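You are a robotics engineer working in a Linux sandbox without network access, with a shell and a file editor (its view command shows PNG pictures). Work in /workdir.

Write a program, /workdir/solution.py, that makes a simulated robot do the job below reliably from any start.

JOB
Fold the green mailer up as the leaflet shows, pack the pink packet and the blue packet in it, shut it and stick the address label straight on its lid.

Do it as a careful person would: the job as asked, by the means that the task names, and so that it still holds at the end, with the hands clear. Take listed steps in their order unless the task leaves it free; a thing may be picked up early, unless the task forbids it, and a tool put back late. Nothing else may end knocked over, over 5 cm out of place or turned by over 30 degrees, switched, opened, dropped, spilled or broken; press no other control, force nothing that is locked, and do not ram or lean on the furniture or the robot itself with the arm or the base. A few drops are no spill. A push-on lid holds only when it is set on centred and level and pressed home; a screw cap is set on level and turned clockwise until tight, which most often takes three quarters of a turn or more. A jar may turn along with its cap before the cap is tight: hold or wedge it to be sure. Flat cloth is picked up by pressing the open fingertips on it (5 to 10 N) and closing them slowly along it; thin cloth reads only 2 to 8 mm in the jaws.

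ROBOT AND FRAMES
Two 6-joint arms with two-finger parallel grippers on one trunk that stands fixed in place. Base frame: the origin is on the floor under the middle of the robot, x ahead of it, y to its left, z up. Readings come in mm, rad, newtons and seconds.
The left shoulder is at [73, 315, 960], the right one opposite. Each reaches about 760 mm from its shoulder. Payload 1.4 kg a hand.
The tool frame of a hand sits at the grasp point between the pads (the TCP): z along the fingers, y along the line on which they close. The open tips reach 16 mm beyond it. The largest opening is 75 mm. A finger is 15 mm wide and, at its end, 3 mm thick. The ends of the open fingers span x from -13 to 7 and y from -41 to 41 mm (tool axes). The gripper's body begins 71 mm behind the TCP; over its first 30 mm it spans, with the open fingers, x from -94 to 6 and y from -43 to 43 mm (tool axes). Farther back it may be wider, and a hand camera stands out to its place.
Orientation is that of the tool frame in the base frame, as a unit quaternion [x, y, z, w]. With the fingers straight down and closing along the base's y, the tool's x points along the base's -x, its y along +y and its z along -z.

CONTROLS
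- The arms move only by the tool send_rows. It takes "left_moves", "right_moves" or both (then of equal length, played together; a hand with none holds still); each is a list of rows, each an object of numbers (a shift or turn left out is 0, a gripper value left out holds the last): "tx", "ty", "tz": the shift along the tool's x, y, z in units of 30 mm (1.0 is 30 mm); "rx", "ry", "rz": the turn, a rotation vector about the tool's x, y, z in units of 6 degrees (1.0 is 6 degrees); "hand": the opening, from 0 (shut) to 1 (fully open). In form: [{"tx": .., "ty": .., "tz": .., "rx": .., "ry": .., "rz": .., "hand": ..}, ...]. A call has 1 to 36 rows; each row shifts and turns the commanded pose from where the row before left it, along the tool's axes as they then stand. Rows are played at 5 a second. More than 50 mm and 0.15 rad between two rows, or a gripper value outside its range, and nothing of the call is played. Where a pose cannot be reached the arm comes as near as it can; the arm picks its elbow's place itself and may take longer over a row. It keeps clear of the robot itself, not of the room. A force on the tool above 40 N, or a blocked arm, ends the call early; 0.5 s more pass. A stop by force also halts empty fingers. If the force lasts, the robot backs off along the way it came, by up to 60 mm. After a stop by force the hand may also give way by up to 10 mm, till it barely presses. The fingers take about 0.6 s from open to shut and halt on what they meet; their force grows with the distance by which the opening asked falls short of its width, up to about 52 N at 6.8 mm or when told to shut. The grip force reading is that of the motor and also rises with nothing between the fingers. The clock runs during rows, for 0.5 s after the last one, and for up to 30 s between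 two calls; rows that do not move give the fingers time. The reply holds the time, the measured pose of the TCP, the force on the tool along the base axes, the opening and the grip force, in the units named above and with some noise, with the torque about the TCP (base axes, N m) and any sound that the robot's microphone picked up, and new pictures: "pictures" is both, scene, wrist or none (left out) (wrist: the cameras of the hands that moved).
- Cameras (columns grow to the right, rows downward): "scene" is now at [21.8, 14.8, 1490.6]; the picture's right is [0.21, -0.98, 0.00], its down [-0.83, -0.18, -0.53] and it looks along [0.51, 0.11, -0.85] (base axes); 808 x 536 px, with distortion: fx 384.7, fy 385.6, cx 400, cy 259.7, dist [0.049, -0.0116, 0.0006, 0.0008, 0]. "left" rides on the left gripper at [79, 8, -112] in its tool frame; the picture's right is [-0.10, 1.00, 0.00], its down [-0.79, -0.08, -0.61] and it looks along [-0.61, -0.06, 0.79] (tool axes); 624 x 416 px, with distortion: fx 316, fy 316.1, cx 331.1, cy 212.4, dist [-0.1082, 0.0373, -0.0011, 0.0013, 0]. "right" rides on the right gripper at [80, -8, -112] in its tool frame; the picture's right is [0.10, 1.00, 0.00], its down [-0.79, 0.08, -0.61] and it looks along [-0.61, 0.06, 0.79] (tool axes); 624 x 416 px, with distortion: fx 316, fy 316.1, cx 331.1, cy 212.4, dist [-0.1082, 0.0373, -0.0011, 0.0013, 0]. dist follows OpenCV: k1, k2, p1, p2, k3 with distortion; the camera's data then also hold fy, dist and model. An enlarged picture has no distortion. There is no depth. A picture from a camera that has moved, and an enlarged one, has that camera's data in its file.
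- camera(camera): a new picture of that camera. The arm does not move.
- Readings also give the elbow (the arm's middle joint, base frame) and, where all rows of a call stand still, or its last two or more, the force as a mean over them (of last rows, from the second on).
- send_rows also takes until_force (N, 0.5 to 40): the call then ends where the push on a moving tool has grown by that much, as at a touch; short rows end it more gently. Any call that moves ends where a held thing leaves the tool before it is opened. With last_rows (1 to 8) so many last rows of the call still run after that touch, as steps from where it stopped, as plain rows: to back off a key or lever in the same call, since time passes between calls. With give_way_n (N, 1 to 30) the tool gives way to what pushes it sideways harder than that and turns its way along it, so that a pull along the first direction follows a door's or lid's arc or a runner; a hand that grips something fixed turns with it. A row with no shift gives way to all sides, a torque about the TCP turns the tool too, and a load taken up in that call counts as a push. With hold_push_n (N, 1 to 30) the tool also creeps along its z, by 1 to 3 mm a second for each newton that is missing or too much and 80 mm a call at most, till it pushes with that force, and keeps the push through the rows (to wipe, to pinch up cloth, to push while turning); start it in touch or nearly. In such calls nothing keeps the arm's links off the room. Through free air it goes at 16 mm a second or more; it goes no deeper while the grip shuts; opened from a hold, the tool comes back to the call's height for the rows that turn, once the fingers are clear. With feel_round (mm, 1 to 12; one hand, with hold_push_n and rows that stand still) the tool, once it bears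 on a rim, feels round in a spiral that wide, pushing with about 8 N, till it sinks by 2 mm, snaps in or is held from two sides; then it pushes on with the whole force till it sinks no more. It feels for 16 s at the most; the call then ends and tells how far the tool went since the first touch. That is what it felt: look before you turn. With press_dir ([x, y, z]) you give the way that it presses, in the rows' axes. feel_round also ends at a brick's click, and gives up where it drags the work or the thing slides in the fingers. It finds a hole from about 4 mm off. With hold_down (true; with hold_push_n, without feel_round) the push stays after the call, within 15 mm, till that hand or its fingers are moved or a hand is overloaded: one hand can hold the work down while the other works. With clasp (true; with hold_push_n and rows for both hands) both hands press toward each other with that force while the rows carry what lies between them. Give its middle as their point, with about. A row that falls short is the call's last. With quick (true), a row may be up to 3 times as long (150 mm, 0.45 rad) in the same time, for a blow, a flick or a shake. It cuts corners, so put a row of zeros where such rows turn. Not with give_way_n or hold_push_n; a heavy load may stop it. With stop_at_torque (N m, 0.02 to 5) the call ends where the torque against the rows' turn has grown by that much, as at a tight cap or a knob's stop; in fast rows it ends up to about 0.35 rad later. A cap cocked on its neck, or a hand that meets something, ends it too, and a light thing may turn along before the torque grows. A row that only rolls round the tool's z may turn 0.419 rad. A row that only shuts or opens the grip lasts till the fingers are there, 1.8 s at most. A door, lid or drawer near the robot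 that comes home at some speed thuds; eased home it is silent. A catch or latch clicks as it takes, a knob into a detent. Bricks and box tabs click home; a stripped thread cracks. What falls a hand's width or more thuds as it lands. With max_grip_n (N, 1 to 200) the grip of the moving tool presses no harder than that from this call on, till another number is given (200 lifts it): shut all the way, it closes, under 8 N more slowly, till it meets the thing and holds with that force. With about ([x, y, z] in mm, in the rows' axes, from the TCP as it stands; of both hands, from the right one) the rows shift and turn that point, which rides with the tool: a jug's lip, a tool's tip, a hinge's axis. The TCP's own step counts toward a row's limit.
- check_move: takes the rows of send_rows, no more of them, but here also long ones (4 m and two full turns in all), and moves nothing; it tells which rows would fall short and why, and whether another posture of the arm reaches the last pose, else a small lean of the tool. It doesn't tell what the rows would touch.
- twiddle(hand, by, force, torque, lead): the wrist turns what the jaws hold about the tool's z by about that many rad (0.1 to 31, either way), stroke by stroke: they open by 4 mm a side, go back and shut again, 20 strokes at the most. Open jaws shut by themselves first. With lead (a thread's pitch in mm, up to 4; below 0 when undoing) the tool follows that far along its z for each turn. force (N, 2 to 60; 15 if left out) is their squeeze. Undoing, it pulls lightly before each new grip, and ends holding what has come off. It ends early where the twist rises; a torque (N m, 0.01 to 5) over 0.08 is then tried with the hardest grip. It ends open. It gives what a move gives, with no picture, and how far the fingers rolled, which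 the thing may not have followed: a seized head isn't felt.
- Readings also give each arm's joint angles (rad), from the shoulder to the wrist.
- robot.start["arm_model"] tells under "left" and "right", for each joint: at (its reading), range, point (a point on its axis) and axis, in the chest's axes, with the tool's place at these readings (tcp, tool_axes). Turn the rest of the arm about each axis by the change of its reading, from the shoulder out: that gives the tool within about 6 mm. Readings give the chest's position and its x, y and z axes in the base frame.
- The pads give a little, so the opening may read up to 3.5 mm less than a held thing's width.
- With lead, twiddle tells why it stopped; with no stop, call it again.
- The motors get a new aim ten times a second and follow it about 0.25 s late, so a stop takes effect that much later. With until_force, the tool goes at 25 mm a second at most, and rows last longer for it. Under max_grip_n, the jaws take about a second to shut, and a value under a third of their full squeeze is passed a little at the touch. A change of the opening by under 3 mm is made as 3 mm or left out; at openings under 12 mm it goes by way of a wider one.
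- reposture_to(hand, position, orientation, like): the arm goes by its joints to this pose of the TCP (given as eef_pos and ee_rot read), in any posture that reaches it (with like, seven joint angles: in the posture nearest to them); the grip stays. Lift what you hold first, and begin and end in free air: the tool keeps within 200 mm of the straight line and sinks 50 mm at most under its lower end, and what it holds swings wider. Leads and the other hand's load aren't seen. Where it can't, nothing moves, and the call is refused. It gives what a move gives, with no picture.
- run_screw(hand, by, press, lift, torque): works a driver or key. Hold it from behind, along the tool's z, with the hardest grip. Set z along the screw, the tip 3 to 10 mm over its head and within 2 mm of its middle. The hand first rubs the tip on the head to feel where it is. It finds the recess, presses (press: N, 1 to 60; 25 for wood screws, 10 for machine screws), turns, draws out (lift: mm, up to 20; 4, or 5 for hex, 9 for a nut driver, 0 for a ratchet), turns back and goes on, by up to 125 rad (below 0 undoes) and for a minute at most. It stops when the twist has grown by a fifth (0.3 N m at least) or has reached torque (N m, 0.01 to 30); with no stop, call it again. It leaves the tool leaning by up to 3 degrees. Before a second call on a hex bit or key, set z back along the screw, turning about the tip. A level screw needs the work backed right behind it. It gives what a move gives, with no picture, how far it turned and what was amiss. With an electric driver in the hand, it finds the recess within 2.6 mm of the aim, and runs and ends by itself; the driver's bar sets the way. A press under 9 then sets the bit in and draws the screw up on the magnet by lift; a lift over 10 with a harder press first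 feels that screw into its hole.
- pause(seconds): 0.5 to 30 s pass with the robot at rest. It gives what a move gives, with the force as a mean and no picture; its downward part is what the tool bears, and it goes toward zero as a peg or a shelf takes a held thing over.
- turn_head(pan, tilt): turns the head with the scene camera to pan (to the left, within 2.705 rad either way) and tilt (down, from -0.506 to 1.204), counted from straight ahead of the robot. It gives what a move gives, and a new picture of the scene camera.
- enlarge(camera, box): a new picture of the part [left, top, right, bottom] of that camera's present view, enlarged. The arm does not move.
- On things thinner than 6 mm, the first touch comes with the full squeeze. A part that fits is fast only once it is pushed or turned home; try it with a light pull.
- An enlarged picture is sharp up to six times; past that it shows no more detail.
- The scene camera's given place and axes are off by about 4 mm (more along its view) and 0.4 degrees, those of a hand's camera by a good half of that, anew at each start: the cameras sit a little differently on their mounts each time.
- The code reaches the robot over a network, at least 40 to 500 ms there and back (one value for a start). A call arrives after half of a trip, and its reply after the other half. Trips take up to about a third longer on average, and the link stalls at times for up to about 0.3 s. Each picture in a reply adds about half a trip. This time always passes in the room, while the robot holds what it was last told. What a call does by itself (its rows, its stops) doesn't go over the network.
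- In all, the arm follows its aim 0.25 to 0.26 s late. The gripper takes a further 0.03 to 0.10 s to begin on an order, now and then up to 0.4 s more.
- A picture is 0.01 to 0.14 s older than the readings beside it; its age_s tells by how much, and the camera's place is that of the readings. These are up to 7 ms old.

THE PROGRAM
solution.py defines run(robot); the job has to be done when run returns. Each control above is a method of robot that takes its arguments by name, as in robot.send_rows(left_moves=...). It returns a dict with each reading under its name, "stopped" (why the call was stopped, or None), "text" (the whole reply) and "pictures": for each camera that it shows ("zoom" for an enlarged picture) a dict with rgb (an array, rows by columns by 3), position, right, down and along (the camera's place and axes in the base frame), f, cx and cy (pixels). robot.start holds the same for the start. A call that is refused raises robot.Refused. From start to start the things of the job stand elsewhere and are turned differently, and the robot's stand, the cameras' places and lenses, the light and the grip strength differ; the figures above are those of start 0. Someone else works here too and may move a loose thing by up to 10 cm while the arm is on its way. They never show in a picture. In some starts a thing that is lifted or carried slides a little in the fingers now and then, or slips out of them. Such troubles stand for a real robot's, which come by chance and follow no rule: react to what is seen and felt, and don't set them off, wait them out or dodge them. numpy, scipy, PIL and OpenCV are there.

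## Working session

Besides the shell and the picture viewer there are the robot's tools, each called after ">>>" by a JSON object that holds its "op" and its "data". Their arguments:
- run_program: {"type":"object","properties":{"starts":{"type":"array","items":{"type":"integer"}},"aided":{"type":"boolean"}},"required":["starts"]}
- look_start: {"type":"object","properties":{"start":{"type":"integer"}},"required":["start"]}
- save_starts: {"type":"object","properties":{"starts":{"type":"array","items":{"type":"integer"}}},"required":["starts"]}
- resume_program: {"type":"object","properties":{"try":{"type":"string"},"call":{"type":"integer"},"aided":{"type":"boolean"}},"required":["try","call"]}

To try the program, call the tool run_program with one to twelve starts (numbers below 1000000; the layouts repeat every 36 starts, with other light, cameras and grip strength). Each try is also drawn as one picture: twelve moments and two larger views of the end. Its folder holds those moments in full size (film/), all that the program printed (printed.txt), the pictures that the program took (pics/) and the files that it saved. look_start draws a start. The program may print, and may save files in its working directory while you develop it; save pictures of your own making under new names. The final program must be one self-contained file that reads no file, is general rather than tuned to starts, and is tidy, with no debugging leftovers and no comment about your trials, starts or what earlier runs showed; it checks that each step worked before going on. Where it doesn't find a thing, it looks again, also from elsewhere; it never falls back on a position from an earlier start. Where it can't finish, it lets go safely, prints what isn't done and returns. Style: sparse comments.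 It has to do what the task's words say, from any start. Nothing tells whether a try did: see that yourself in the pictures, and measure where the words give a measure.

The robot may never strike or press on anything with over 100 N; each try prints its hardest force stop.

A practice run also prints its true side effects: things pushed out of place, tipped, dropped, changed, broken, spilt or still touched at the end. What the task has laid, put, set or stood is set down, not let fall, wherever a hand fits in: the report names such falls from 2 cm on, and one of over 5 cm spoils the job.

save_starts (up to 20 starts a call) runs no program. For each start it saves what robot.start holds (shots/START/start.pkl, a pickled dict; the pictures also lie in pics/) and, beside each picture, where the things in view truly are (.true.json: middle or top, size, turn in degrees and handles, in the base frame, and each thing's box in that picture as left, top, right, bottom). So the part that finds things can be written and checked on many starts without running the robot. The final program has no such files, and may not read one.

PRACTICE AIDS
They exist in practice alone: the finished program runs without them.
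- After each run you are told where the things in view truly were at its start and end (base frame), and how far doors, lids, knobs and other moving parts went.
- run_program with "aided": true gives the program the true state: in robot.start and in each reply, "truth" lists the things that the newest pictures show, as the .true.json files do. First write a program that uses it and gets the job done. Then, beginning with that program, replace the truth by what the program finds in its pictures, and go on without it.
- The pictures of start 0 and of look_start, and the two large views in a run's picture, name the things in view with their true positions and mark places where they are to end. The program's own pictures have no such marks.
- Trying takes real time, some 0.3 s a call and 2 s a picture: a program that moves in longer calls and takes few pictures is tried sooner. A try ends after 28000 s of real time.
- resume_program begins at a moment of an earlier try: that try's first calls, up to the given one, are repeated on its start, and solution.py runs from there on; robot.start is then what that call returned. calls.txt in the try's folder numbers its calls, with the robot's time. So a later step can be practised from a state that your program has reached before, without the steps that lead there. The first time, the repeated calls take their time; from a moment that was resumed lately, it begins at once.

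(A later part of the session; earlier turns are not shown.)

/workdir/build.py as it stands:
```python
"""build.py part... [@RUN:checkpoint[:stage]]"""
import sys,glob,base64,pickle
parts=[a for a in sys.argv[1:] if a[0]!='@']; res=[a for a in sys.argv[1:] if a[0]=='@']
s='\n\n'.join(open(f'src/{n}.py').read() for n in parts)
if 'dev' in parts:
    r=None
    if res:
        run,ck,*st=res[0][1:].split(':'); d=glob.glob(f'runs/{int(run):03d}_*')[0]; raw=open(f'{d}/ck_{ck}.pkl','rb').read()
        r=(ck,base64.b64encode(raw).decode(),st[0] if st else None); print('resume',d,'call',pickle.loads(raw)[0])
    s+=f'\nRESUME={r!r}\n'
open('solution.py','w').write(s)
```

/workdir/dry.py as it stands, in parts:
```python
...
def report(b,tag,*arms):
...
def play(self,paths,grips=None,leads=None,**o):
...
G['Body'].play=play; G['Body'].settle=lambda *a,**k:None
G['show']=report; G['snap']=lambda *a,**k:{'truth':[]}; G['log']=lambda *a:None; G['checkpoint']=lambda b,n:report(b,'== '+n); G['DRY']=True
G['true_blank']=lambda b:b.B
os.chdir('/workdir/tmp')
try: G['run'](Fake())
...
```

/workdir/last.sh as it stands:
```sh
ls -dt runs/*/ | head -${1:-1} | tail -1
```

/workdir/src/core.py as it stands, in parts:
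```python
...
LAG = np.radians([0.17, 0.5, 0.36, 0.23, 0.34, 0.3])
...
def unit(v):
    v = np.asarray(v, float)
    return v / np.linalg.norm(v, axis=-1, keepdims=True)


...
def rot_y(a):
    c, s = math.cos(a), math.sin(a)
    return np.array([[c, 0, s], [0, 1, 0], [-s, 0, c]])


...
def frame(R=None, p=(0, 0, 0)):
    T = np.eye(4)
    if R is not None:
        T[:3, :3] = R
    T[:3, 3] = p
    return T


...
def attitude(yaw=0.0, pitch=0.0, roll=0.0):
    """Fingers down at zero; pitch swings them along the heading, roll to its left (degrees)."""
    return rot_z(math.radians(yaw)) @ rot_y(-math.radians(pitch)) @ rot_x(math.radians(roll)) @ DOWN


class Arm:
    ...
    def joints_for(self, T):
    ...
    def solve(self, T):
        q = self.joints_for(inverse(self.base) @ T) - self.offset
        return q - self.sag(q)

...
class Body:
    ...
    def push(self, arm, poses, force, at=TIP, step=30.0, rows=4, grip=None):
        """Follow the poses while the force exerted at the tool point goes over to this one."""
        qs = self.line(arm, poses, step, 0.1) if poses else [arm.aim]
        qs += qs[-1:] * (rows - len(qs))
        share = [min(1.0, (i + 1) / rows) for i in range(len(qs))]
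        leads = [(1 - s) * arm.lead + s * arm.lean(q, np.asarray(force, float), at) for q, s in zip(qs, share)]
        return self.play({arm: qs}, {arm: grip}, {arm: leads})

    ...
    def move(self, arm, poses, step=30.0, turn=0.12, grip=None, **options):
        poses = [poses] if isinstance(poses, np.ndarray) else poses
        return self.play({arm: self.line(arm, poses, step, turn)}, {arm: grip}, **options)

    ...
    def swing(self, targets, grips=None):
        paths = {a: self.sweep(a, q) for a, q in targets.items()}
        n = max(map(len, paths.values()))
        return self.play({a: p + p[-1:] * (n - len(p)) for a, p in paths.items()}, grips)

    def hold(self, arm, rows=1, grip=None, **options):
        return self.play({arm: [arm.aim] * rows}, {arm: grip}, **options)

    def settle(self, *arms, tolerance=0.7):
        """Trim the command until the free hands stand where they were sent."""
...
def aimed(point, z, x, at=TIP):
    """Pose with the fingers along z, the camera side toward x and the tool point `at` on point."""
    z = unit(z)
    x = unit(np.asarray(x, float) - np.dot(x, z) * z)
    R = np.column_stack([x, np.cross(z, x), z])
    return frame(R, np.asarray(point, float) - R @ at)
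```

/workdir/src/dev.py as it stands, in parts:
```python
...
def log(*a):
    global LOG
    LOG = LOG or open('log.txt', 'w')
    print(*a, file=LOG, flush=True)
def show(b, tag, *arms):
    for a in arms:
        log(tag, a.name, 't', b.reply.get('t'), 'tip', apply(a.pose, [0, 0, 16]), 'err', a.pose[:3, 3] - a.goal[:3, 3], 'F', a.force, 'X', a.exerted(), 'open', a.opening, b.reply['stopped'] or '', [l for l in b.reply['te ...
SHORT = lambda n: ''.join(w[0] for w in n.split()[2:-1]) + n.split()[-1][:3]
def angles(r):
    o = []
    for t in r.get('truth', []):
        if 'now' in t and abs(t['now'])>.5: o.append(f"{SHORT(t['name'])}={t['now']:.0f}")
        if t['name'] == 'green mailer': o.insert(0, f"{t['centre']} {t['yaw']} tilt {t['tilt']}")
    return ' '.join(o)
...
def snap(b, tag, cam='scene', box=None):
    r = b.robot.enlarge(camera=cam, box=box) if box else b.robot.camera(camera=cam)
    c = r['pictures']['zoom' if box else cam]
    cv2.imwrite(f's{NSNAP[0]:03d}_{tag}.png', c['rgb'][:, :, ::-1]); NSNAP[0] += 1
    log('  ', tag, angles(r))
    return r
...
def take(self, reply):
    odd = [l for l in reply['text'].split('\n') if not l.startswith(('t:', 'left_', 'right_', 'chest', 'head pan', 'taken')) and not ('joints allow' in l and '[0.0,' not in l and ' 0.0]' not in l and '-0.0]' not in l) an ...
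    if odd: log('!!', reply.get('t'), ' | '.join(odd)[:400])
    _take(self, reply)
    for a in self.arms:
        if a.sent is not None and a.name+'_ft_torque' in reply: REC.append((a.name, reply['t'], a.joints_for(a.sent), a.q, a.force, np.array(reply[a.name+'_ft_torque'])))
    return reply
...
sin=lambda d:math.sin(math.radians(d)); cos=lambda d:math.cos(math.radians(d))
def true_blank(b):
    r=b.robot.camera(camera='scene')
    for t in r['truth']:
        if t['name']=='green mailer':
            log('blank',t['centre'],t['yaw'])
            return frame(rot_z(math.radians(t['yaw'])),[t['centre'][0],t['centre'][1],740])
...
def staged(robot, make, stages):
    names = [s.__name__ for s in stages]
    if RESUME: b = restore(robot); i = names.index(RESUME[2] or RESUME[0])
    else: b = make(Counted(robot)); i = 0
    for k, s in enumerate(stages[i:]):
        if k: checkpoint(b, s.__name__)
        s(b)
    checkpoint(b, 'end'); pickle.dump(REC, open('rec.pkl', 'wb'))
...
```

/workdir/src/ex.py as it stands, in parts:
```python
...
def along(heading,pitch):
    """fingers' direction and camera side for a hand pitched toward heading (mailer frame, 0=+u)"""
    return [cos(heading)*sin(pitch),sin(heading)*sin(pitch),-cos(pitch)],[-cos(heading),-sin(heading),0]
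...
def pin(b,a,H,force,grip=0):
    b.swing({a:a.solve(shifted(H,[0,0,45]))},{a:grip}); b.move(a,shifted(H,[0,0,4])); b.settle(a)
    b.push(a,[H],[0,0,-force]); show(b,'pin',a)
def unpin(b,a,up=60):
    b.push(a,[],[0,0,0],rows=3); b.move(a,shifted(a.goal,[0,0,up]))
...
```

```bash
cd /workdir && d=$(sh last.sh) && cat $d/log.txt
```

```text
above right t 17.2 tip [326.9 -55.2 747.7] err [ 0.1 -1.1 -0.8] F [-1.3 -2.1  0.7] X [ 0.4 -0.  -0.2] open 72.0  
nudged right t 22.4 tip [339.  -52.9 744.4] err [1.1 1.1 0.8] F [-0.8 -0.7  1.9] X [ 0.7  0.  -3. ] open 71.7  
   nudged [426.0, -10.0, 742.0] -90.0 tilt 0
down right t 28.3 tip [333.  -52.3 736.4] err [-4.8  1.6 -3.5] F [ 3.3  4.3 19.1] X [ -2.   -0.6 -19.7] open 71.7  
   down [426.0, -10.0, 741.0] -90.0 tilt 0
shut right t 34.9 tip [334.1 -51.5 737.4] err [-3.7  2.3 -2.5] F [ 0.6  1.9 18.1] X [ -1.9  -0.5 -20.5] open 69.7  
   shut [425.0, -10.0, 741.0] -90.0 tilt 0
up right t 36.6 tip [334.3 -52.2 739.1] err [-3.7  1.9 -3.7] F [-1.   1.1 16.9] X [ -2.6  -0.7 -19.8] open 69.7  
[-0.9  6.5  4.   0.2 -0.8  0. ]
   up [425.0, -10.0, 741.0] -90.0 tilt 0 fwal=4
up right t 38.3 tip [335.8 -51.9 741.5] err [-2.3  2.2 -3.9] F [-2.3  0.4 17.2] X [ -2.8  -0.6 -18.5] open 69.7  
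[-0.8  6.5  3.9  0.  -0.7 -0. ]
   up [425.0, -10.0, 741.0] -90.0 tilt 0 fwal=8
up right t 41.8 tip [347.  -51.7 742.6] err [ 7.8  2.2 -7.8] F [-0.6  0.2 14.8] X [ -3.6  -0.1 -16.2] open 33.6  
[ 0.3  5.8  4.4 -0.1 -0.5  0. ]
   up [423.0, -9.0, 742.0] -90.0 tilt 0
!! 45.1 right joints allow a turn about the tool's z of: [0.0, -1.047]
up right t 45.1 tip [354.7 -49.8 739.4] err [ 12.7   4.  -18.1] F [ 2.2 -1.  12. ] X [ -3.2  -0.2 -11.5] open 0.0  
[ 0.1  5.5  2.7 -0.3 -0.2 -0.1]
   up [416.0, -10.0, 742.0] -90.0 tilt 0
!! 47.0 right joints allow a turn about the tool's z of: [0.0, -1.047]
   free [417.0, -10.0, 742.0] -90.0 tilt 0
== ck end call 36 t 49.4
```

```bash
cd /workdir && sed -i 's/={t\[.now.\]:.0f}/={t["'"'"'now'"'"'"[1:-1]]:.1f}/' src/dev.py && grep -n "now" src/dev.py | head; python3 - <<'EOF'
s=open('/workdir/src/dev.py').read()
import re
i=s.index("        if 'now' in t"); j=s.index("\n",i)
s=s[:i]+"        if 'now' in t and abs(t['now'])>.5: o.append(SHORT(t['name'])+'=%.1f'%t['now'])"+s[j:]
s=s.replace("not ('joints allow' in l and '[0.0,' not in l and ' 0.0]' not in l and '-0.0]' not in l)","not ('joints allow' in l and '[0.0, 0.0]' not in l and '[0.0, -0.0]' not in l)")
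open('/workdir/src/dev.py','w').write(s)
EOF
cat > src/e8.py <<'EOF'
def edge(b):
  L,R=b.arms
  for N,H,steps in((14,24,[4,8,11,14,18,24]),(8,16,[20]),(4,12,[2,4,6,8,10])):
    B=b.B
    o=72; IN=[1,-o/2-1,14.5]; OUT=[1,o/2,14.5]
    O=lambda t,v,w:B@aimed([45,v,w],[0,-sin(t),-cos(t)],[1,0,0],OUT)
    b.swing({R:R.solve(O(-8,-130,25))},{R:o/75}); b.move(R,O(-8,-130,5)); b.settle(R)
    b.move(R,O(-8,-129,0)); b.settle(R); b.move(R,O(-8,-119,0),step=2);b.settle(R)
    E=lambda t,w=3:B@aimed([45,-119+o+1,w],[0,-sin(t),-cos(t)],[1,0,0],IN)
    b.move(R,E(-2.5),turn=.02); b.settle(R)
    b.push(R,[E(-2.5)],[0,0,-H],[1,-30,14.5]); show(b,'down',R)
    b.hold(R,5,0,max_grip_n=N); show(b,'shut',R); log(b.reply['right_grip_force'])
    a0=-2
    for a1 in steps:
        b.push(R,[E(t) for t in np.linspace(a0,a1,5)[1:]],[1,0,-H],IN); show(b,'up',R); a0=a1; snap(b,'up%d'%a1,'right')
        if R.opening<60: break
    b.hold(R,3,1); b.push(R,[],[0,0,0],rows=3); b.move(R,E(10,30)); snap(b,'free','right'); b.B=true_blank(b)
def run(robot): staged(robot,make,[drag,edge])
EOF
python3 build.py core blank dev cal25 ex e8 @28:edge
```

```text
15:        if 'now' in t and abs(t['now'])>.5: o.append(f"{SHORT(t['name'])}={t["'now'"[1:-1]]:.1f}")
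resume runs/028_start25 call 5
```

>>> {"op": "resume_program", "data": {"try": "runs/028_start25", "call": 5, "aided": true}}

```text
start 25: the program ran to its end; ended at 116 s after 90 calls; force stops 0; side effects: none; picture: runs/030_start25/film.png
truly, at the start (base frame, mm): green mailer middle [390.0, -9.0, 742.0], turned -90.0 degrees; pink packet middle [367.0, 291.0, 749.0], turned -114.0 degrees; green mailer inside top [394.0, -9.0, 743.0], turned -90.0 degrees; blue packet middle [596.0, 221.0, 749.0], turned 99.0 degrees; address label middle [543.0, -362.0, 815.0], turned -86.0 degrees; green mailer right front ear middle [301.0, -120.0, 742.0], turned to -0.0 degrees (shut 90.0, open 0.0); green mailer right outer wall middle [390.0, -129.0, 742.0], turned to 0.0 degrees (shut 90.0, open 0.0); green mailer right wall top middle [390.0, -163.0, 742.0], turned to -0.0 degrees (shut 90.0, open 0.0); green mailer right inner wall middle [390.0, -198.0, 742.0], turned to -0.0 degrees (shut 90.0, open 0.0); green mailer front wall middle [300.0, -9.0, 742.0], turned to -0.0 degrees (shut 90.0, open 0.0); green mailer left front ear middle [301.0, 102.0, 742.0], turned to 0.0 degrees (shut 90.0, open 0.0); green mailer right back ear middle [479.0, -120.0, 742.0], turned to -0.0 degrees (shut 90.0, open 0.0); green mailer left wall top middle [390.0, 146.0, 742.0], turned to -0.0 degrees (shut 90.0, open 0.0); green mailer left outer wall middle [390.0, 111.0, 742.0], turned to 0.0 degrees (shut 90.0, open 0.0); green mailer left inner wall middle [390.0, 181.0, 742.0], turned to -0.0 degrees (shut 90.0, open 0.0); green mailer back wall middle [481.0, -8.0, 742.0], turned to -0.1 degrees (shut 90.0, open 0.0)
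truly, at the end (base frame, mm): green mailer middle [430.0, -9.0, 741.0], turned -89.0 degrees; pink packet middle [367.0, 291.0, 749.0], turned -114.0 degrees; green mailer inside top [434.0, -9.0, 743.0], turned -89.0 degrees; blue packet middle [596.0, 221.0, 749.0], turned 99.0 degrees; address label middle [543.0, -362.0, 815.0], turned -86.0 degrees; green mailer front wall middle [341.0, -10.0, 747.0], turned to 10.5 degrees (shut 90.0, open 0.0); green mailer right front ear middle [343.0, -121.0, 747.0], turned to 0.0 degrees (shut 90.0, open 0.0); green mailer left outer wall middle [429.0, 111.0, 742.0], turned to 0.1 degrees (shut 90.0, open 0.0); green mailer left back ear middle [519.0, 103.0, 742.0], turned to 0.0 degrees (shut 90.0, open 0.0); green mailer right outer wall middle [432.0, -129.0, 742.0], turned to 0.0 degrees (shut 90.0, open 0.0); green mailer left wall top middle [429.0, 146.0, 742.0], turned to -0.0 degrees (shut 90.0, open 0.0); green mailer back wall middle [521.0, -8.0, 742.0], turned to 0.0 degrees (shut 90.0, open 0.0); green mailer right wall top middle [432.0, -164.0, 742.0], turned to -0.0 degrees (shut 90.0, open 0.0); green mailer left inner wall middle [429.0, 180.0, 742.0], turned to -0.0 degrees (shut 90.0, open 0.0); green mailer left front ear middle [341.0, 101.0, 747.0], turned to 0.0 degrees (shut 90.0, open 0.0); green mailer left lid wing middle [610.0, 93.0, 742.0], turned to 0.0 degrees (shut 90.0, open 0.0)
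truly, parts that move: green mailer right front ear turns from 90 (shut) to 0 (open) degrees: -0 at the start, -0 to -0 on the way, 0 at the end; green mailer right outer wall turns from 90 (shut) to 0 (open) degrees: 0 at the start, 0 to 0 on the way, 0 at the end; green mailer right wall top turns from 90 (shut) to 0 (open) degrees: -0 at the start, -0 to -0 on the way, -0 at the end; green mailer right inner wall turns from 90 (shut) to 0 (open) degrees: -0 at the start, -0 to -0 on the way, -0 at the end; green mailer front wall turns from 90 (shut) to 0 (open) degrees: -0 at the start, -0 to 28.7 on the way, 10.5 at the end; green mailer left front ear turns from 90 (shut) to 0 (open) degrees: 0 at the start, 0 to 0 on the way, 0 at the end; green mailer right back ear turns from 90 (shut) to 0 (open) degrees: -0 at the start, -0 to -0 on the way, 0 at the end; green mailer left wall top turns from 90 (shut) to 0 (open) degrees: -0 at the start, -0 to -0 on the way, -0 at the end
```

```bash
cd /workdir && d=$(sh last.sh) && cat $d/log.txt
```

```text
down right t 27.9 tip [331.2 -52.7 735. ] err [-6.4  1.3 -4.8] F [-1.   0.8 24.5] X [ -2.7  -0.4 -27.3] open 72.0  
shut right t 34.3 tip [331.2 -52.8 734.8] err [-6.4  1.2 -5.1] F [-0.8  1.  24.4] X [ -2.6  -0.4 -27.5] open 70.8  
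11.5
up right t 35.7 tip [334.2 -52.2 738.3] err [-3.7  2.1 -5.8] F [-2.5  2.1 23.9] X [ -2.8  -0.5 -26.9] open 70.6  
   up4 [424.0, -10.0, 741.0] -90.0 tilt 0 fwal=6.1
up right t 37.4 tip [336.4 -51.7 741.6] err [-1.8  2.5 -5.1] F [-2.3  1.2 24.9] X [ -2.7  -0.3 -26.1] open 70.6  
   up8 [424.0, -10.0, 741.0] -90.0 tilt 0 fwal=10.9
up right t 39.6 tip [336.7 -51.9 743.3] err [-1.8  2.4 -5.3] F [-2.8  1.6 23.6] X [ -2.6  -0.2 -25.3] open 70.3  
   up11 [424.0, -10.0, 741.0] -90.0 tilt 0 fwal=14.3
up right t 41.2 tip [337.8 -52.2 745.1] err [-1.   2.  -5.4] F [-3.1  0.3 23.7] X [ -2.5  -0.  -24.2] open 70.0  
   up14 [424.0, -10.0, 741.0] -90.0 tilt 0 fwal=17.5
up right t 42.9 tip [339.5 -52.1 747.6] err [ 0.   2.1 -5.4] F [-3.1  1.2 23.3] X [ -2.2   0.1 -23.2] open 69.4  
   up18 [424.0, -10.0, 741.0] -90.0 tilt 0 fwal=22.0
up right t 45.4 tip [347.8 -51.3 746.5] err [  6.8   2.6 -10. ] F [ 2.1  1.7 23. ] X [ -2.2   0.3 -21.7] open 49.8  
   up24 [425.0, -10.0, 741.0] -90.0 tilt 0 fwal=7.7
   free [424.0, -10.0, 742.0] -90.0 tilt 0 fwal=7.7
blank [424.0, -10.0, 742.0] -90.0
down right t 65.9 tip [337.6 -51.8 737.2] err [-3.1  2.1 -2.7] F [-3.   1.  17.7] X [ -0.9  -0.2 -19.8] open 71.7  
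shut right t 72.3 tip [337.1 -51.2 737.1] err [-3.6  2.7 -2.8] F [-1.1  1.7 19. ] X [ -0.8  -0.2 -20.3] open 69.2  
10.6
up right t 74.5 tip [342.  -52.5 749.3] err [-0.8  1.5 -4.9] F [-2.9  0.5 17.4] X [ -0.6  -0.  -14.5] open 65.0  
   up20 [428.0, -9.0, 741.0] -90.0 tilt 0 fwal=28.7
   free [428.0, -9.0, 742.0] -90.0 tilt 0 fwal=9.8
blank [428.0, -9.0, 742.0] -90.0
down right t 97.1 tip [341.2 -51.3 737.3] err [-3.7  1.7 -2.6] F [-1.7 -0.1 14.7] X [ -0.5   0.3 -16. ] open 70.8  
shut right t 103.6 tip [341.5 -51.4 737.6] err [-3.4  1.6 -2.3] F [-0.6  0.9 15.2] X [ -0.6   0.3 -15.8] open 69.2  
7.7
up right t 105.0 tip [342.4 -52.7 740. ] err [-2.5  0.6 -2.8] F [-3.6  0.5 12.3] X [ -0.5   0.3 -15.9] open 69.2  
   up2 [430.0, -9.0, 741.0] -89.0 tilt 0 fwal=13.8
up right t 106.7 tip [343.4 -52.4 741.2] err [-1.6  0.9 -2.9] F [-2.5 -0.1 12.3] X [ -0.6   0.4 -15. ] open 68.9  
   up4 [430.0, -9.0, 741.0] -89.0 tilt 0 fwal=16.3
up right t 108.3 tip [343.6 -51.7 743. ] err [-1.4  1.4 -2.4] F [-2.3 -0.4 13. ] X [ -0.6   0.4 -15.1] open 68.9  
   up6 [430.0, -9.0, 741.0] -89.0 tilt 0 fwal=18.9
up right t 110.0 tip [344.1 -52.2 743.5] err [-1.1  1.  -3.1] F [-3.3 -0.5 13. ] X [ -0.8   0.4 -14. ] open 68.6  
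   up8 [430.0, -9.0, 741.0] -89.0 tilt 0 fwal=20.7
up right t 111.7 tip [344.3 -52.6 744.7] err [-1.1  0.6 -3.2] F [-3.3 -1.3 12.4] X [ -0.8   0.5 -14. ] open 68.6  
   up10 [430.0, -9.0, 741.0] -89.0 tilt 0 fwal=23.1
   free [430.0, -9.0, 741.0] -89.0 tilt 0 fwal=10.5
blank [430.0, -9.0, 741.0] -89.0
== ck end call 95 t 115.4
```

```bash
cd /workdir
cat > src/e9.py <<'EOF'
def lean(u,v):
    return unit([math.tan(math.radians(u)),math.tan(math.radians(v)),-1])
def fold(b):
    L,R=b.arms; B=b.B
    pin(b,L,B@aimed([-35,15,3],*along(0,45)),20,40/75)
    o=50; P=[1,o/2,14.5]; al=28
    z=lean(0,al); side=math.radians(15)
    Rm=aimed([0,0,0],z,[1,0,0])[:3,:3]@rot_y(-side)
    E=lambda v,w:B@frame(Rm,np.array([50,v,w])-Rm@P)
    b.swing({R:R.solve(E(-140,50))},{R:o/75}); b.move(R,E(-135,4)); b.settle(R); show(b,'front',R)
    def A(a,s=10):
        if a+al<90: return -59-63*cos(a)+s*sin(al)-1.5*sin(a),1.5+63*sin(a)-s*cos(al)-1.5*cos(a)
        return -59-(63-s)*cos(a)-1.5*sin(a),1.5+(63-s)*sin(a)-1.5*cos(a)
    b.move(R,E(*A(12)),step=4); show(b,'in',R); snap(b,'in','right')
    for a0,a1 in((12,25),(25,45),(45,70),(70,95),(95,120),(120,145)):
        b.move(R,[E(*A(a)) for a in np.linspace(a0,a1,6)[1:]]); b.angles={'front':a1}; show(b,'arc%d'%a1,R,L); snap(b,'arc%d'%a1,'right')
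    b.move(R,E(A(145)[0]-20,100)); show(b,'off',R); snap(b,'off','right'); unpin(b,L); snap(b,'free')
def run(robot): staged(robot,make,[fold])
EOF
python3 - <<'EOF'
s=open('/workdir/dry.py').read()
s=s.replace("os.chdir('/workdir/tmp')","G['checkpoint']=lambda b,n:report(b,'== '+n)\nos.chdir('/workdir/tmp')")
open('/workdir/dry.py','w').write(s)
EOF
python3 build.py core blank dev cal25 ex e9 @30:end:fold && python3 dry.py front arc145
```

```text
resume runs/030_start25 call 95
pin: slackL=0.72(4) table=13(l.camera) plate=130(r.finger+1) hands=-13(finger-1/finger-1)
front: slackR=0.60(3) table=13(l.camera) plate=36(r.wrist) hands=-11(finger-1/finger-1)
in: slackR=0.61(3) table=13(l.camera) plate=40(r.wrist) hands=49(finger-1/finger-1) [r.finger+1~front:-1]
arc25: slackR=0.65(3) table=13(l.camera) plate=56(r.wrist) hands=44(finger-1/finger-1) [r.finger+1~front:-0]
arc45: slackR=0.67(3) table=13(l.camera) plate=80(r.body) hands=30(finger-1/finger-1) [r.finger+1~front:-0]
arc70: slackR=0.72(3) table=13(l.camera) plate=94(r.body) hands=23(body/finger-1) [r.finger+1~front:0]
arc95: slackR=0.80(3) table=13(l.camera) plate=116(r.body) hands=20(body/finger-1) [r.finger+1~front:-0]
arc120: slackR=0.87(3) table=13(l.camera) plate=139(r.body) hands=15(body/finger-1) [l.finger-1~front:-9] [l.finger-1~(front ear, -1):-8] [l.body~(front ear, -1):-0] [r.finger+1~front:-1]
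arc145: slackR=0.93(3) table=13(l.camera) plate=160(r.body) hands=7(body/finger-1) [l.finger-1~front:-12] [l.finger-1~(front ear, -1):-8] [r.finger+1~front:-1]
off: slackR=0.97(3) table=13(l.camera) plate=167(r.finger+1) hands=16(finger-1/finger+1) [l.finger-1~front:-12] [l.finger-1~(front ear, -1):-8]
== end: slackL=0.86(5) table=13(l.camera) plate=167(r.finger+1) hands=11(body/finger-1)
```

View /workdir/tmp/a.png

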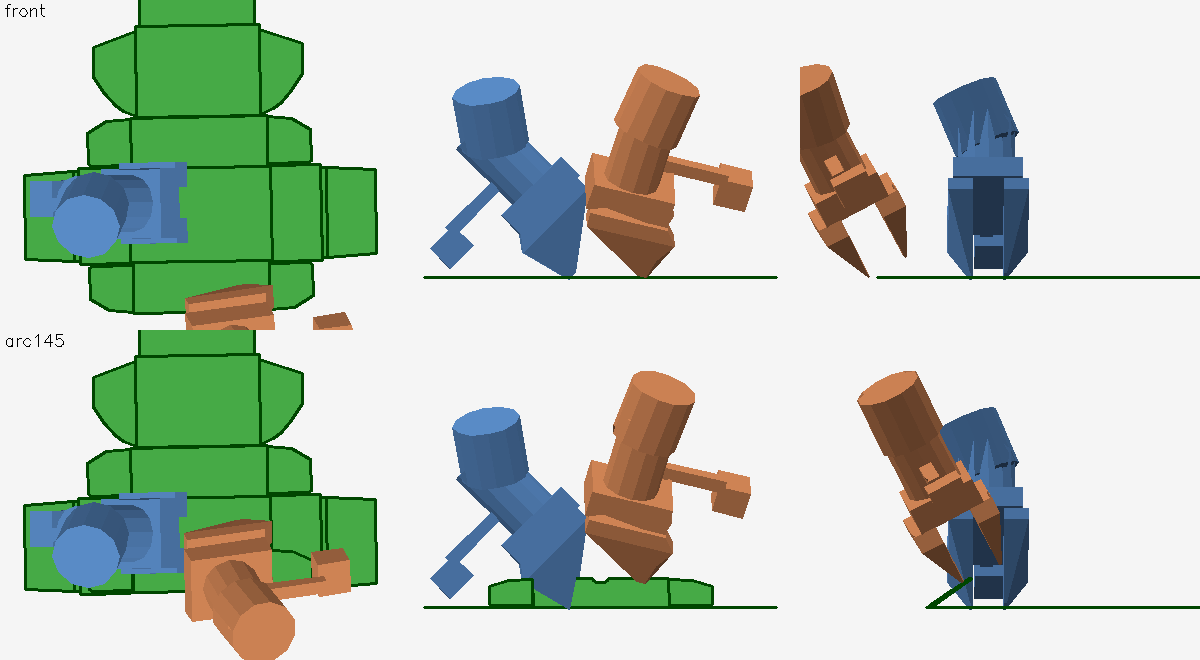

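```bash
cd /workdir && python3 - <<'EOF'
s=open('src/e9.py').read()
s=s.replace("    pin(b,L,B@aimed([-35,15,3],*along(0,45)),20,40/75)\n","")
s=s.replace("b.move(R,E(-135,4));","pin(b,L,B@aimed([-40,36,3],*along(0,43)),22,25/75); b.move(R,E(-135,4));").replace("[50,v,w]","[55,v,w]")
open('src/e9.py','w').write(s)
EOF
python3 build.py core blank dev cal25 ex e9 @30:end:fold && python3 dry.py | cut -c1-200
```

```text
resume runs/030_start25 call 95
pin: slackR=0.61(3) table=18(l.camera) plate=50(r.body) hands=42(finger-1/finger-1) slackL=0.72(4) [l.finger+1~back:3]
front: slackR=0.58(3) table=18(l.camera) plate=36(r.wrist) hands=69(body/finger-1) [l.finger+1~back:3]
in: slackR=0.59(3) table=18(l.camera) plate=40(r.wrist) hands=61(body/finger-1) [l.finger+1~back:3] [r.finger+1~front:-1]
arc25: slackR=0.63(3) table=18(l.camera) plate=56(r.wrist) hands=63(body/finger-1) [l.finger+1~back:3] [r.finger+1~front:-0]
arc45: slackR=0.65(3) table=18(l.camera) plate=80(r.body) hands=54(body/finger-1) [l.finger+1~back:3] [r.finger+1~front:-0]
arc70: slackR=0.71(3) table=18(l.camera) plate=94(r.body) hands=37(body/finger-1) [l.finger+1~back:3] [r.finger+1~front:0]
arc95: slackR=0.78(3) table=18(l.camera) plate=116(r.body) hands=27(body/finger-1) [l.finger+1~back:3] [r.finger+1~front:-0]
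arc120: slackR=0.86(3) table=18(l.camera) plate=139(r.body) hands=21(body/finger-1) [l.finger+1~back:3] [r.finger+1~front:-1]
arc145: slackR=0.92(3) table=18(l.camera) plate=160(r.body) hands=11(body/finger-1) [l.finger+1~back:3] [l.finger-1~front:2] [l.finger-1~(front ear, -1):2] [r.finger+1~front:-1]
off: slackR=0.95(3) table=18(l.camera) plate=167(r.finger+1) hands=26(body/finger-1) [l.finger+1~back:3] [l.finger-1~front:2] [l.finger-1~(front ear, -1):2]
== end: slackL=0.89(5) table=18(l.camera) plate=167(r.finger+1) hands=18(body/finger-1)
```

>>> {"op": "resume_program", "data": {"try": "runs/030_start25", "call": 95, "aided": true}}

```text
start 25: the program ran to its end; ended at 148 s after 30 calls; force stops 0; side effects: none; picture: runs/031_start25/film.png
truly, at the start (base frame, mm): green mailer middle [390.0, -9.0, 742.0], turned -90.0 degrees; pink packet middle [367.0, 291.0, 749.0], turned -114.0 degrees; green mailer inside top [394.0, -9.0, 743.0], turned -90.0 degrees; blue packet middle [596.0, 221.0, 749.0], turned 99.0 degrees; address label middle [543.0, -362.0, 815.0], turned -86.0 degrees; green mailer right front ear middle [301.0, -120.0, 742.0], turned to -0.0 degrees (shut 90.0, open 0.0); green mailer right outer wall middle [390.0, -129.0, 742.0], turned to 0.0 degrees (shut 90.0, open 0.0); green mailer right wall top middle [390.0, -163.0, 742.0], turned to -0.0 degrees (shut 90.0, open 0.0); green mailer right inner wall middle [390.0, -198.0, 742.0], turned to -0.0 degrees (shut 90.0, open 0.0); green mailer front wall middle [300.0, -9.0, 742.0], turned to -0.0 degrees (shut 90.0, open 0.0); green mailer left front ear middle [301.0, 102.0, 742.0], turned to 0.0 degrees (shut 90.0, open 0.0); green mailer right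 back ear middle [479.0, -120.0, 742.0], turned to -0.0 degrees (shut 90.0, open 0.0); green mailer left wall top middle [390.0, 146.0, 742.0], turned to -0.0 degrees (shut 90.0, open 0.0); green mailer left outer wall middle [390.0, 111.0, 742.0], turned to 0.0 degrees (shut 90.0, open 0.0); green mailer left inner wall middle [390.0, 181.0, 742.0], turned to -0.0 degrees (shut 90.0, open 0.0); green mailer back wall middle [481.0, -8.0, 742.0], turned to -0.1 degrees (shut 90.0, open 0.0)
truly, at the end (base frame, mm): green mailer middle [431.0, -11.0, 741.0], turned -89.0 degrees; pink packet middle [367.0, 291.0, 749.0], turned -114.0 degrees; green mailer inside top [435.0, -10.0, 743.0], turned -89.0 degrees; blue packet middle [596.0, 221.0, 749.0], turned 99.0 degrees; address label middle [543.0, -362.0, 815.0], turned -86.0 degrees; green mailer back wall middle [522.0, -10.0, 742.0], turned to 0.0 degrees (shut 90.0, open 0.0); green mailer left outer wall middle [430.0, 109.0, 742.0], turned to 0.1 degrees (shut 90.0, open 0.0); green mailer left back ear middle [519.0, 102.0, 742.0], turned to 0.0 degrees (shut 90.0, open 0.0); green mailer left wall top middle [430.0, 144.0, 742.0], turned to -0.0 degrees (shut 90.0, open 0.0); green mailer right outer wall middle [432.0, -131.0, 742.0], turned to 0.0 degrees (shut 90.0, open 0.0); green mailer right front ear middle [344.0, -123.0, 747.0], turned to 0.0 degrees (shut 90.0, open 0.0); green mailer front wall middle [342.0, -11.0, 748.0], turned to 11.4 degrees (shut 90.0, open 0.0); green mailer left front ear middle [342.0, 100.0, 747.0], turned to 0.0 degrees (shut 90.0, open 0.0); green mailer right wall top middle [433.0, -165.0, 742.0], turned to -0.0 degrees (shut 90.0, open 0.0); green mailer left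 inner wall middle [429.0, 179.0, 742.0], turned to -0.0 degrees (shut 90.0, open 0.0); green mailer lid middle [611.0, -9.0, 741.0], turned to -0.0 degrees (shut 90.0, open 0.0)
truly, parts that move: green mailer right front ear turns from 90 (shut) to 0 (open) degrees: -0 at the start, -0 to -0 on the way, 0 at the end; green mailer right outer wall turns from 90 (shut) to 0 (open) degrees: 0 at the start, 0 to 0 on the way, 0 at the end; green mailer right wall top turns from 90 (shut) to 0 (open) degrees: -0 at the start, -0 to -0 on the way, -0 at the end; green mailer right inner wall turns from 90 (shut) to 0 (open) degrees: -0 at the start, -0 to -0 on the way, -0 at the end; green mailer front wall turns from 90 (shut) to 0 (open) degrees: -0 at the start, -0 to 28.7 on the way, 11.4 at the end; green mailer left front ear turns from 90 (shut) to 0 (open) degrees: 0 at the start, 0 to 0 on the way, 0 at the end; green mailer right back ear turns from 90 (shut) to 0 (open) degrees: -0 at the start, -0 to -0 on the way, 0 at the end; green mailer left wall top turns from 90 (shut) to 0 (open) degrees: -0 at the start, -0 to -0 on the way, -0 at the end
```

```bash
cd /workdir && d=$(sh last.sh) && cat $d/log.txt
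```

```text
pin left t 127.0 tip [460.   35.4 738.1] err [-5.1  5.3 -4.2] F [-3.4  1.7 27.7] X [  0.3  -1.1 -24.2] open 24.9  
front right t 130.6 tip [315.9 -67.3 752.6] err [-2.5 -2.5 -1.9] F [ 0.8  1.  -1.4] X [-1.8 -1.2  3.3] open 49.6  
in right t 132.2 tip [334.8 -65.4 757.5] err [-2.4 -1.   2.6] F [-1.7 -1.6  1.2] X [ 0.3 -0.2 -0.6] open 49.6  
   in [431.0, -10.0, 741.0] -89.0 tilt 0 fwal=10.5
arc25 right t 134.1 tip [335.  -66.9 765.9] err [-6.1 -2.5 -2.4] F [ 0.3  0.9 -3.8] X [-1.4 -1.1  4.4] open 49.6  
arc25 left t 134.1 tip [458.9  35.5 737.3] err [-6.1  5.4 -5. ] F [-3.1  2.8 27.1] X [  0.3  -1.  -24.1] open 24.9  
   arc25 [431.0, -10.0, 741.0] -89.0 tilt 0 fwal=15.0
arc45 right t 135.9 tip [349.9 -65.3 788.4] err [-3.7 -1.2  1.6] F [ 0.2 -0.2 -1.3] X [-1.5 -1.   2.6] open 49.6  
arc45 left t 135.9 tip [458.9  35.5 737.3] err [-6.1  5.4 -5. ] F [-3.1  2.5 26.9] X [  0.3  -1.  -24.1] open 24.9  
   arc45 [431.0, -10.0, 741.0] -89.0 tilt 0 fwal=11.4
arc70 right t 137.8 tip [374.  -64.3 806.7] err [-1.1 -0.6  5.2] F [-0.8 -0.2 -0.2] X [-0.2 -0.1 -0.1] open 49.6  
arc70 left t 137.8 tip [458.9  35.5 737.3] err [-6.1  5.4 -5. ] F [-2.1  1.5 27.3] X [  0.3  -1.  -24.1] open 24.9  
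   arc70 [431.0, -10.0, 741.0] -89.0 tilt 0 fwal=11.4
arc95 right t 139.6 tip [395.1 -64.8 808.7] err [-2.6 -1.5  3.7] F [-2.9 -0.2  0.1] X [ 0.2 -0.  -0.6] open 49.6  
arc95 left t 139.6 tip [458.9  35.5 737.3] err [-6.1  5.4 -5. ] F [-3.4  1.2 26.4] X [  0.3  -1.  -24.1] open 24.9  
   arc95 [431.0, -10.0, 741.0] -89.0 tilt 0 fwal=11.4
arc120 right t 141.5 tip [417.  -64.5 802.3] err [-2.7 -1.5  3.6] F [-2.1 -1.7  0.6] X [ 0.9  0.4 -0.9] open 49.6  
arc120 left t 141.5 tip [458.9  35.5 737.3] err [-6.1  5.4 -5. ] F [-3.3  2.4 27.6] X [  0.3  -1.  -24.1] open 24.9  
   arc120 [431.0, -10.0, 741.0] -89.0 tilt 0 fwal=11.4
arc145 right t 143.3 tip [433.3 -64.  787.6] err [-3.8 -1.3  3.9] F [-3.1 -1.3  0.6] X [ 1.8  0.7 -2.3] open 49.6  
arc145 left t 143.3 tip [458.9  35.5 737.3] err [-6.1  5.4 -5. ] F [-3.5  2.3 26.7] X [  0.3  -1.  -24.1] open 24.9  
   arc145 [431.0, -10.0, 741.0] -89.0 tilt 0 fwal=11.4
off right t 144.8 tip [413.9 -67.1 853.4] err [-3.2 -4.   2.8] F [ 0.8 -1.  -0.5] X [-2.2 -0.9  3.8] open 49.6  
   off [431.0, -10.0, 741.0] -89.0 tilt 0 fwal=11.4
   free [431.0, -11.0, 741.0] -89.0 tilt 0 fwal=11.4
== ck end call 125 t 147.3
```

```bash
cd /workdir && cat > src/f1.py <<'EOF'
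def fr(b):
    rng=np.random.default_rng(1); out=[]
    L,R=b.arms
    homes={L:frame(attitude(-30,20,0),[380,200,900]),R:frame(attitude(30,20,0),[380,-200,900])}
    b.swing({a:a.solve(T) for a,T in homes.items()})
    global LAG
    keep=LAG; LAG=np.zeros(6)
    for k in range(90):
        if k%15==0:
            c={a:a.solve(frame(attitude(-a.side*rng.uniform(0,60),rng.uniform(0,45),rng.uniform(-20,20)),[rng.uniform(300,480),a.side*rng.uniform(130,300),rng.uniform(860,920)])) for a in b.arms}
            b.swing(c)
        else:
            s=rng.choice([.004,.01,.03,.08]); n=rng.choice([1,2,4]) if s<.05 else rng.choice([3,6])
            t={a:a.aim+s*rng.uniform(-1,1,6)*(1 if k%15 not in(7,8) else 0) for a in b.arms}
            b.play({a:[a.aim+(t[a]-a.aim)*(i+1)/n for i in range(n)] for a in b.arms})
        out.append([(b.reply['t'],a.joints_for(a.sent),a.joints_for(a.read),a.q,a.force) for a in b.arms])
    pickle.dump(out,open('fr.pkl','wb'))
def run(robot): staged(robot,make,[fr])
EOF
python3 build.py core blank dev cal25 ex f1
```

```text
(no output)
```

>>> {"op": "run_program", "data": {"starts": [25,2,47]}}

```text
start 25: the program ran to its end; ended at 117 s after 91 calls; force stops 0; side effects: none; picture: runs/032_start25/film.png
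truly, at the start (base frame, mm): green mailer middle [390.0, -9.0, 742.0], turned -90.0 degrees; pink packet middle [367.0, 291.0, 749.0], turned -114.0 degrees; green mailer inside top [394.0, -9.0, 743.0], turned -90.0 degrees; blue packet middle [596.0, 221.0, 749.0], turned 99.0 degrees; address label middle [543.0, -362.0, 815.0], turned -86.0 degrees; green mailer right front ear middle [301.0, -120.0, 742.0], turned to -0.0 degrees (shut 90.0, open 0.0); green mailer right outer wall middle [390.0, -129.0, 742.0], turned to 0.0 degrees (shut 90.0, open 0.0); green mailer right wall top middle [390.0, -163.0, 742.0], turned to -0.0 degrees (shut 90.0, open 0.0); green mailer right inner wall middle [390.0, -198.0, 742.0], turned to -0.0 degrees (shut 90.0, open 0.0); green mailer front wall middle [300.0, -9.0, 742.0], turned to -0.0 degrees (shut 90.0, open 0.0); green mailer left front ear middle [301.0, 102.0, 742.0], turned to 0.0 degrees (shut 90.0, open 0.0); green mailer right back ear middle [479.0, -120.0, 742.0], turned to -0.0 degrees (shut 90.0, open 0.0); green mailer left wall top middle [390.0, 146.0, 742.0], turned to -0.0 degrees (shut 90.0, open 0.0); green mailer left outer wall middle [390.0, 111.0, 742.0], turned to 0.0 degrees (shut 90.0, open 0.0); green mailer left inner wall middle [390.0, 181.0, 742.0], turned to -0.0 degrees (shut 90.0, open 0.0); green mailer back wall middle [481.0, -8.0, 742.0], turned to -0.1 degrees (shut 90.0, open 0.0)
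truly, at the end (base frame, mm): green mailer middle [390.0, -9.0, 742.0], turned -90.0 degrees; pink packet middle [367.0, 291.0, 749.0], turned -114.0 degrees; green mailer inside top [394.0, -9.0, 743.0], turned -90.0 degrees; blue packet middle [596.0, 221.0, 749.0], turned 99.0 degrees; address label middle [543.0, -362.0, 815.0], turned -86.0 degrees; green mailer right outer wall middle [390.0, -129.0, 742.0], turned to 0.0 degrees (shut 90.0, open 0.0); green mailer right wall top middle [390.0, -163.0, 742.0], turned to -0.0 degrees (shut 90.0, open 0.0); green mailer right inner wall middle [390.0, -198.0, 742.0], turned to -0.0 degrees (shut 90.0, open 0.0); green mailer right front ear middle [301.0, -120.0, 742.0], turned to -0.0 degrees (shut 90.0, open 0.0); green mailer right back ear middle [479.0, -120.0, 742.0], turned to -0.0 degrees (shut 90.0, open 0.0); green mailer left front ear middle [301.0, 102.0, 742.0], turned to 0.0 degrees (shut 90.0, open 0.0); green mailer left inner wall middle [390.0, 181.0, 742.0], turned to -0.0 degrees (shut 90.0, open 0.0); green mailer front wall middle [300.0, -9.0, 742.0], turned to -0.0 degrees (shut 90.0, open 0.0); green mailer back wall middle [481.0, -8.0, 742.0], turned to -0.1 degrees (shut 90.0, open 0.0); green mailer left wall top middle [390.0, 146.0, 742.0], turned to -0.0 degrees (shut 90.0, open 0.0); green mailer left outer wall middle [390.0, 111.0, 742.0], turned to 0.0 degrees (shut 90.0, open 0.0)
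truly, parts that move: green mailer right front ear turns from 90 (shut) to 0 (open) degrees: -0 at the start, -0 to -0 on the way, -0 at the end; green mailer right outer wall turns from 90 (shut) to 0 (open) degrees: 0 at the start, 0 to 0 on the way, 0 at the end; green mailer right wall top turns from 90 (shut) to 0 (open) degrees: -0 at the start, -0 to -0 on the way, -0 at the end; green mailer right inner wall turns from 90 (shut) to 0 (open) degrees: -0 at the start, -0 to -0 on the way, -0 at the end; green mailer front wall turns from 90 (shut) to 0 (open) degrees: -0 at the start, -0 to -0 on the way, -0 at the end; green mailer left front ear turns from 90 (shut) to 0 (open) degrees: 0 at the start, 0 to 0 on the way, 0 at the end; green mailer right back ear turns from 90 (shut) to 0 (open) degrees: -0 at the start, -0 to -0 on the way, -0 at the end; green mailer left wall top turns from 90 (shut) to 0 (open) degrees: -0 at the start, -0 to -0 on the way, -0 at the end

start 2: the program ran to its end; ended at 121 s after 91 calls; force stops 0; side effects: none; picture: runs/032_start2/film.png
truly, at the start (base frame, mm): green mailer middle [411.0, -113.0, 741.0], turned -120.0 degrees; pink packet middle [587.0, 105.0, 749.0], turned 84.0 degrees; green mailer inside top [415.0, -115.0, 743.0], turned -120.0 degrees; blue packet middle [511.0, 258.0, 749.0], turned 47.0 degrees; address label middle [604.0, -450.0, 815.0], turned -104.0 degrees; green mailer right outer wall middle [351.0, -217.0, 741.0], turned to -0.0 degrees (shut 90.0, open 0.0); green mailer right wall top middle [333.0, -247.0, 741.0], turned to 0.0 degrees (shut 90.0, open 0.0); green mailer right front ear middle [278.0, -164.0, 741.0], turned to -0.0 degrees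 (shut 90.0, open 0.0); green mailer right inner wall middle [316.0, -276.0, 741.0], turned to 0.0 degrees (shut 90.0, open 0.0); green mailer left front ear middle [391.0, 28.0, 741.0], turned to -0.0 degrees (shut 90.0, open 0.0); green mailer right back ear middle [432.0, -254.0, 741.0], turned to 0.0 degrees (shut 90.0, open 0.0); green mailer front wall middle [334.0, -67.0, 741.0], turned to 0.0 degrees (shut 90.0, open 0.0); green mailer back wall middle [490.0, -159.0, 741.0], turned to -0.0 degrees (shut 90.0, open 0.0); green mailer left outer wall middle [472.0, -9.0, 741.0], turned to -0.0 degrees (shut 90.0, open 0.0); green mailer right lid wing middle [516.0, -291.0, 741.0], turned to 0.0 degrees (shut 90.0, open 0.0); green mailer left wall top middle [490.0, 21.0, 741.0], turned to 0.0 degrees (shut 90.0, open 0.0)
truly, at the end (base frame, mm): green mailer middle [411.0, -113.0, 741.0], turned -120.0 degrees; pink packet middle [587.0, 105.0, 749.0], turned 84.0 degrees; green mailer inside top [415.0, -115.0, 743.0], turned -120.0 degrees; blue packet middle [511.0, 258.0, 749.0], turned 47.0 degrees; address label middle [604.0, -450.0, 815.0], turned -104.0 degrees; green mailer front wall middle [334.0, -67.0, 741.0], turned to 0.0 degrees (shut 90.0, open 0.0); green mailer right outer wall middle [351.0, -217.0, 741.0], turned to -0.0 degrees (shut 90.0, open 0.0); green mailer right front ear middle [278.0, -164.0, 741.0], turned to -0.0 degrees (shut 90.0, open 0.0); green mailer back wall middle [490.0, -159.0, 741.0], turned to -0.0 degrees (shut 90.0, open 0.0); green mailer left outer wall middle [472.0, -9.0, 741.0], turned to -0.0 degrees (shut 90.0, open 0.0); green mailer left front ear middle [391.0, 28.0, 741.0], turned to -0.0 degrees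 (shut 90.0, open 0.0); green mailer right wall top middle [333.0, -247.0, 741.0], turned to 0.0 degrees (shut 90.0, open 0.0); green mailer right back ear middle [432.0, -254.0, 741.0], turned to 0.0 degrees (shut 90.0, open 0.0); green mailer left wall top middle [490.0, 21.0, 741.0], turned to 0.0 degrees (shut 90.0, open 0.0); green mailer left back ear middle [545.0, -62.0, 741.0], turned to 0.0 degrees (shut 90.0, open 0.0); green mailer right inner wall middle [316.0, -276.0, 741.0], turned to 0.0 degrees (shut 90.0, open 0.0)
truly, parts that move: green mailer right outer wall turns from 90 (shut) to 0 (open) degrees: -0 at the start, -0 to -0 on the way, -0 at the end; green mailer right wall top turns from 90 (shut) to 0 (open) degrees: 0 at the start, 0 to 0 on the way, 0 at the end; green mailer right front ear turns from 90 (shut) to 0 (open) degrees: -0 at the start, -0 to -0 on the way, -0 at the end; green mailer right inner wall turns from 90 (shut) to 0 (open) degrees: 0 at the start, 0 to 0 on the way, 0 at the end; green mailer left front ear turns from 90 (shut) to 0 (open) degrees: -0 at the start, -0 to -0 on the way, -0 at the end; green mailer right back ear turns from 90 (shut) to 0 (open) degrees: 0 at the start, 0 to 0 on the way, 0 at the end; green mailer front wall turns from 90 (shut) to 0 (open) degrees: 0 at the start, 0 to 0 on the way, 0 at the end; green mailer back wall turns from 90 (shut) to 0 (open) degrees: -0 at the start, -0 to -0 on the way, -0 at the end

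start 47: the program ran to its end; ended at 132 s after 91 calls; force stops 0; side effects: none; picture: runs/032_start47/film.png
truly, at the start (base frame, mm): green mailer middle [291.0, -127.0, 741.0], turned -124.0 degrees; pink packet middle [425.0, 162.0, 749.0], turned -113.0 degrees; green mailer inside top [294.0, -129.0, 743.0], turned -124.0 degrees; blue packet middle [298.0, 149.0, 749.0], turned 90.0 degrees; address label middle [215.0, -498.0, 815.0], turned -83.0 degrees; green mailer right back ear middle [302.0, -269.0, 741.0], turned to 0.0 degrees (shut 90.0, open 0.0); green mailer back wall middle [366.0, -178.0, 741.0], turned to -0.0 degrees (shut 90.0, open 0.0); green mailer right outer wall middle [223.0, -226.0, 741.0], turned to -0.0 degrees (shut 90.0, open 0.0); green mailer right lid wing middle [383.0, -311.0, 741.0], turned to 0.0 degrees (shut 90.0, open 0.0); green mailer right wall top middle [203.0, -255.0, 741.0], turned to 0.0 degrees (shut 90.0, open 0.0); green mailer lid middle [439.0, -228.0, 741.0], turned to -0.0 degrees (shut 90.0, open 0.0); green mailer left front ear middle [279.0, 15.0, 741.0], turned to -0.0 degrees (shut 90.0, open 0.0); green mailer right inner wall middle [184.0, -284.0, 741.0], turned to 0.0 degrees (shut 90.0, open 0.0); green mailer left wall top middle [378.0, 1.0, 741.0], turned to 0.0 degrees (shut 90.0, open 0.0); green mailer left outer wall middle [358.0, -28.0, 741.0], turned to -0.0 degrees (shut 90.0, open 0.0); green mailer right front ear middle [154.0, -169.0, 741.0], turned to -0.0 degrees (shut 90.0, open 0.0)
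truly, at the end (base frame, mm): green mailer middle [291.0, -127.0, 741.0], turned -124.0 degrees; pink packet middle [425.0, 162.0, 749.0], turned -113.0 degrees; green mailer inside top [294.0, -129.0, 743.0], turned -124.0 degrees; blue packet middle [298.0, 149.0, 749.0], turned 90.0 degrees; address label middle [215.0, -498.0, 815.0], turned -83.0 degrees; green mailer left back ear middle [427.0, -85.0, 741.0], turned to 0.0 degrees (shut 90.0, open 0.0); green mailer back wall middle [366.0, -178.0, 741.0], turned to -0.0 degrees (shut 90.0, open 0.0); green mailer left outer wall middle [358.0, -28.0, 741.0], turned to -0.0 degrees (shut 90.0, open 0.0); green mailer left lid wing middle [496.0, -145.0, 741.0], turned to 0.0 degrees (shut 90.0, open 0.0); green mailer left wall top middle [378.0, 1.0, 741.0], turned to 0.0 degrees (shut 90.0, open 0.0); green mailer lid middle [439.0, -228.0, 741.0], turned to -0.0 degrees (shut 90.0, open 0.0); green mailer left inner wall middle [397.0, 29.0, 741.0], turned to 0.0 degrees (shut 90.0, open 0.0); green mailer left front ear middle [279.0, 15.0, 741.0], turned to -0.0 degrees (shut 90.0, open 0.0); green mailer front wall middle [216.0, -76.0, 741.0], turned to 0.0 degrees (shut 90.0, open 0.0); green mailer right back ear middle [302.0, -269.0, 741.0], turned to 0.0 degrees (shut 90.0, open 0.0); green mailer right outer wall middle [223.0, -226.0, 741.0], turned to -0.0 degrees (shut 90.0, open 0.0)
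truly, parts that move: green mailer right back ear turns from 90 (shut) to 0 (open) degrees: 0 at the start, 0 to 0 on the way, 0 at the end; green mailer back wall turns from 90 (shut) to 0 (open) degrees: -0 at the start, -0 to -0 on the way, -0 at the end; green mailer right outer wall turns from 90 (shut) to 0 (open) degrees: -0 at the start, -0 to -0 on the way, -0 at the end; green mailer right lid wing turns from 90 (shut) to 0 (open) degrees: 0 at the start, 0 to 0 on the way, 0 at the end; green mailer right wall top turns from 90 (shut) to 0 (open) degrees: 0 at the start, 0 to 0 on the way, 0 at the end; green mailer lid turns from 90 (shut) to 0 (open) degrees: -0 at the start, -0 to -0 on the way, -0 at the end; green mailer left front ear turns from 90 (shut) to 0 (open) degrees: -0 at the start, -0 to -0 on the way, -0 at the end; green mailer right inner wall turns from 90 (shut) to 0 (open) degrees: 0 at the start, 0 to 0 on the way, 0 at the end
```

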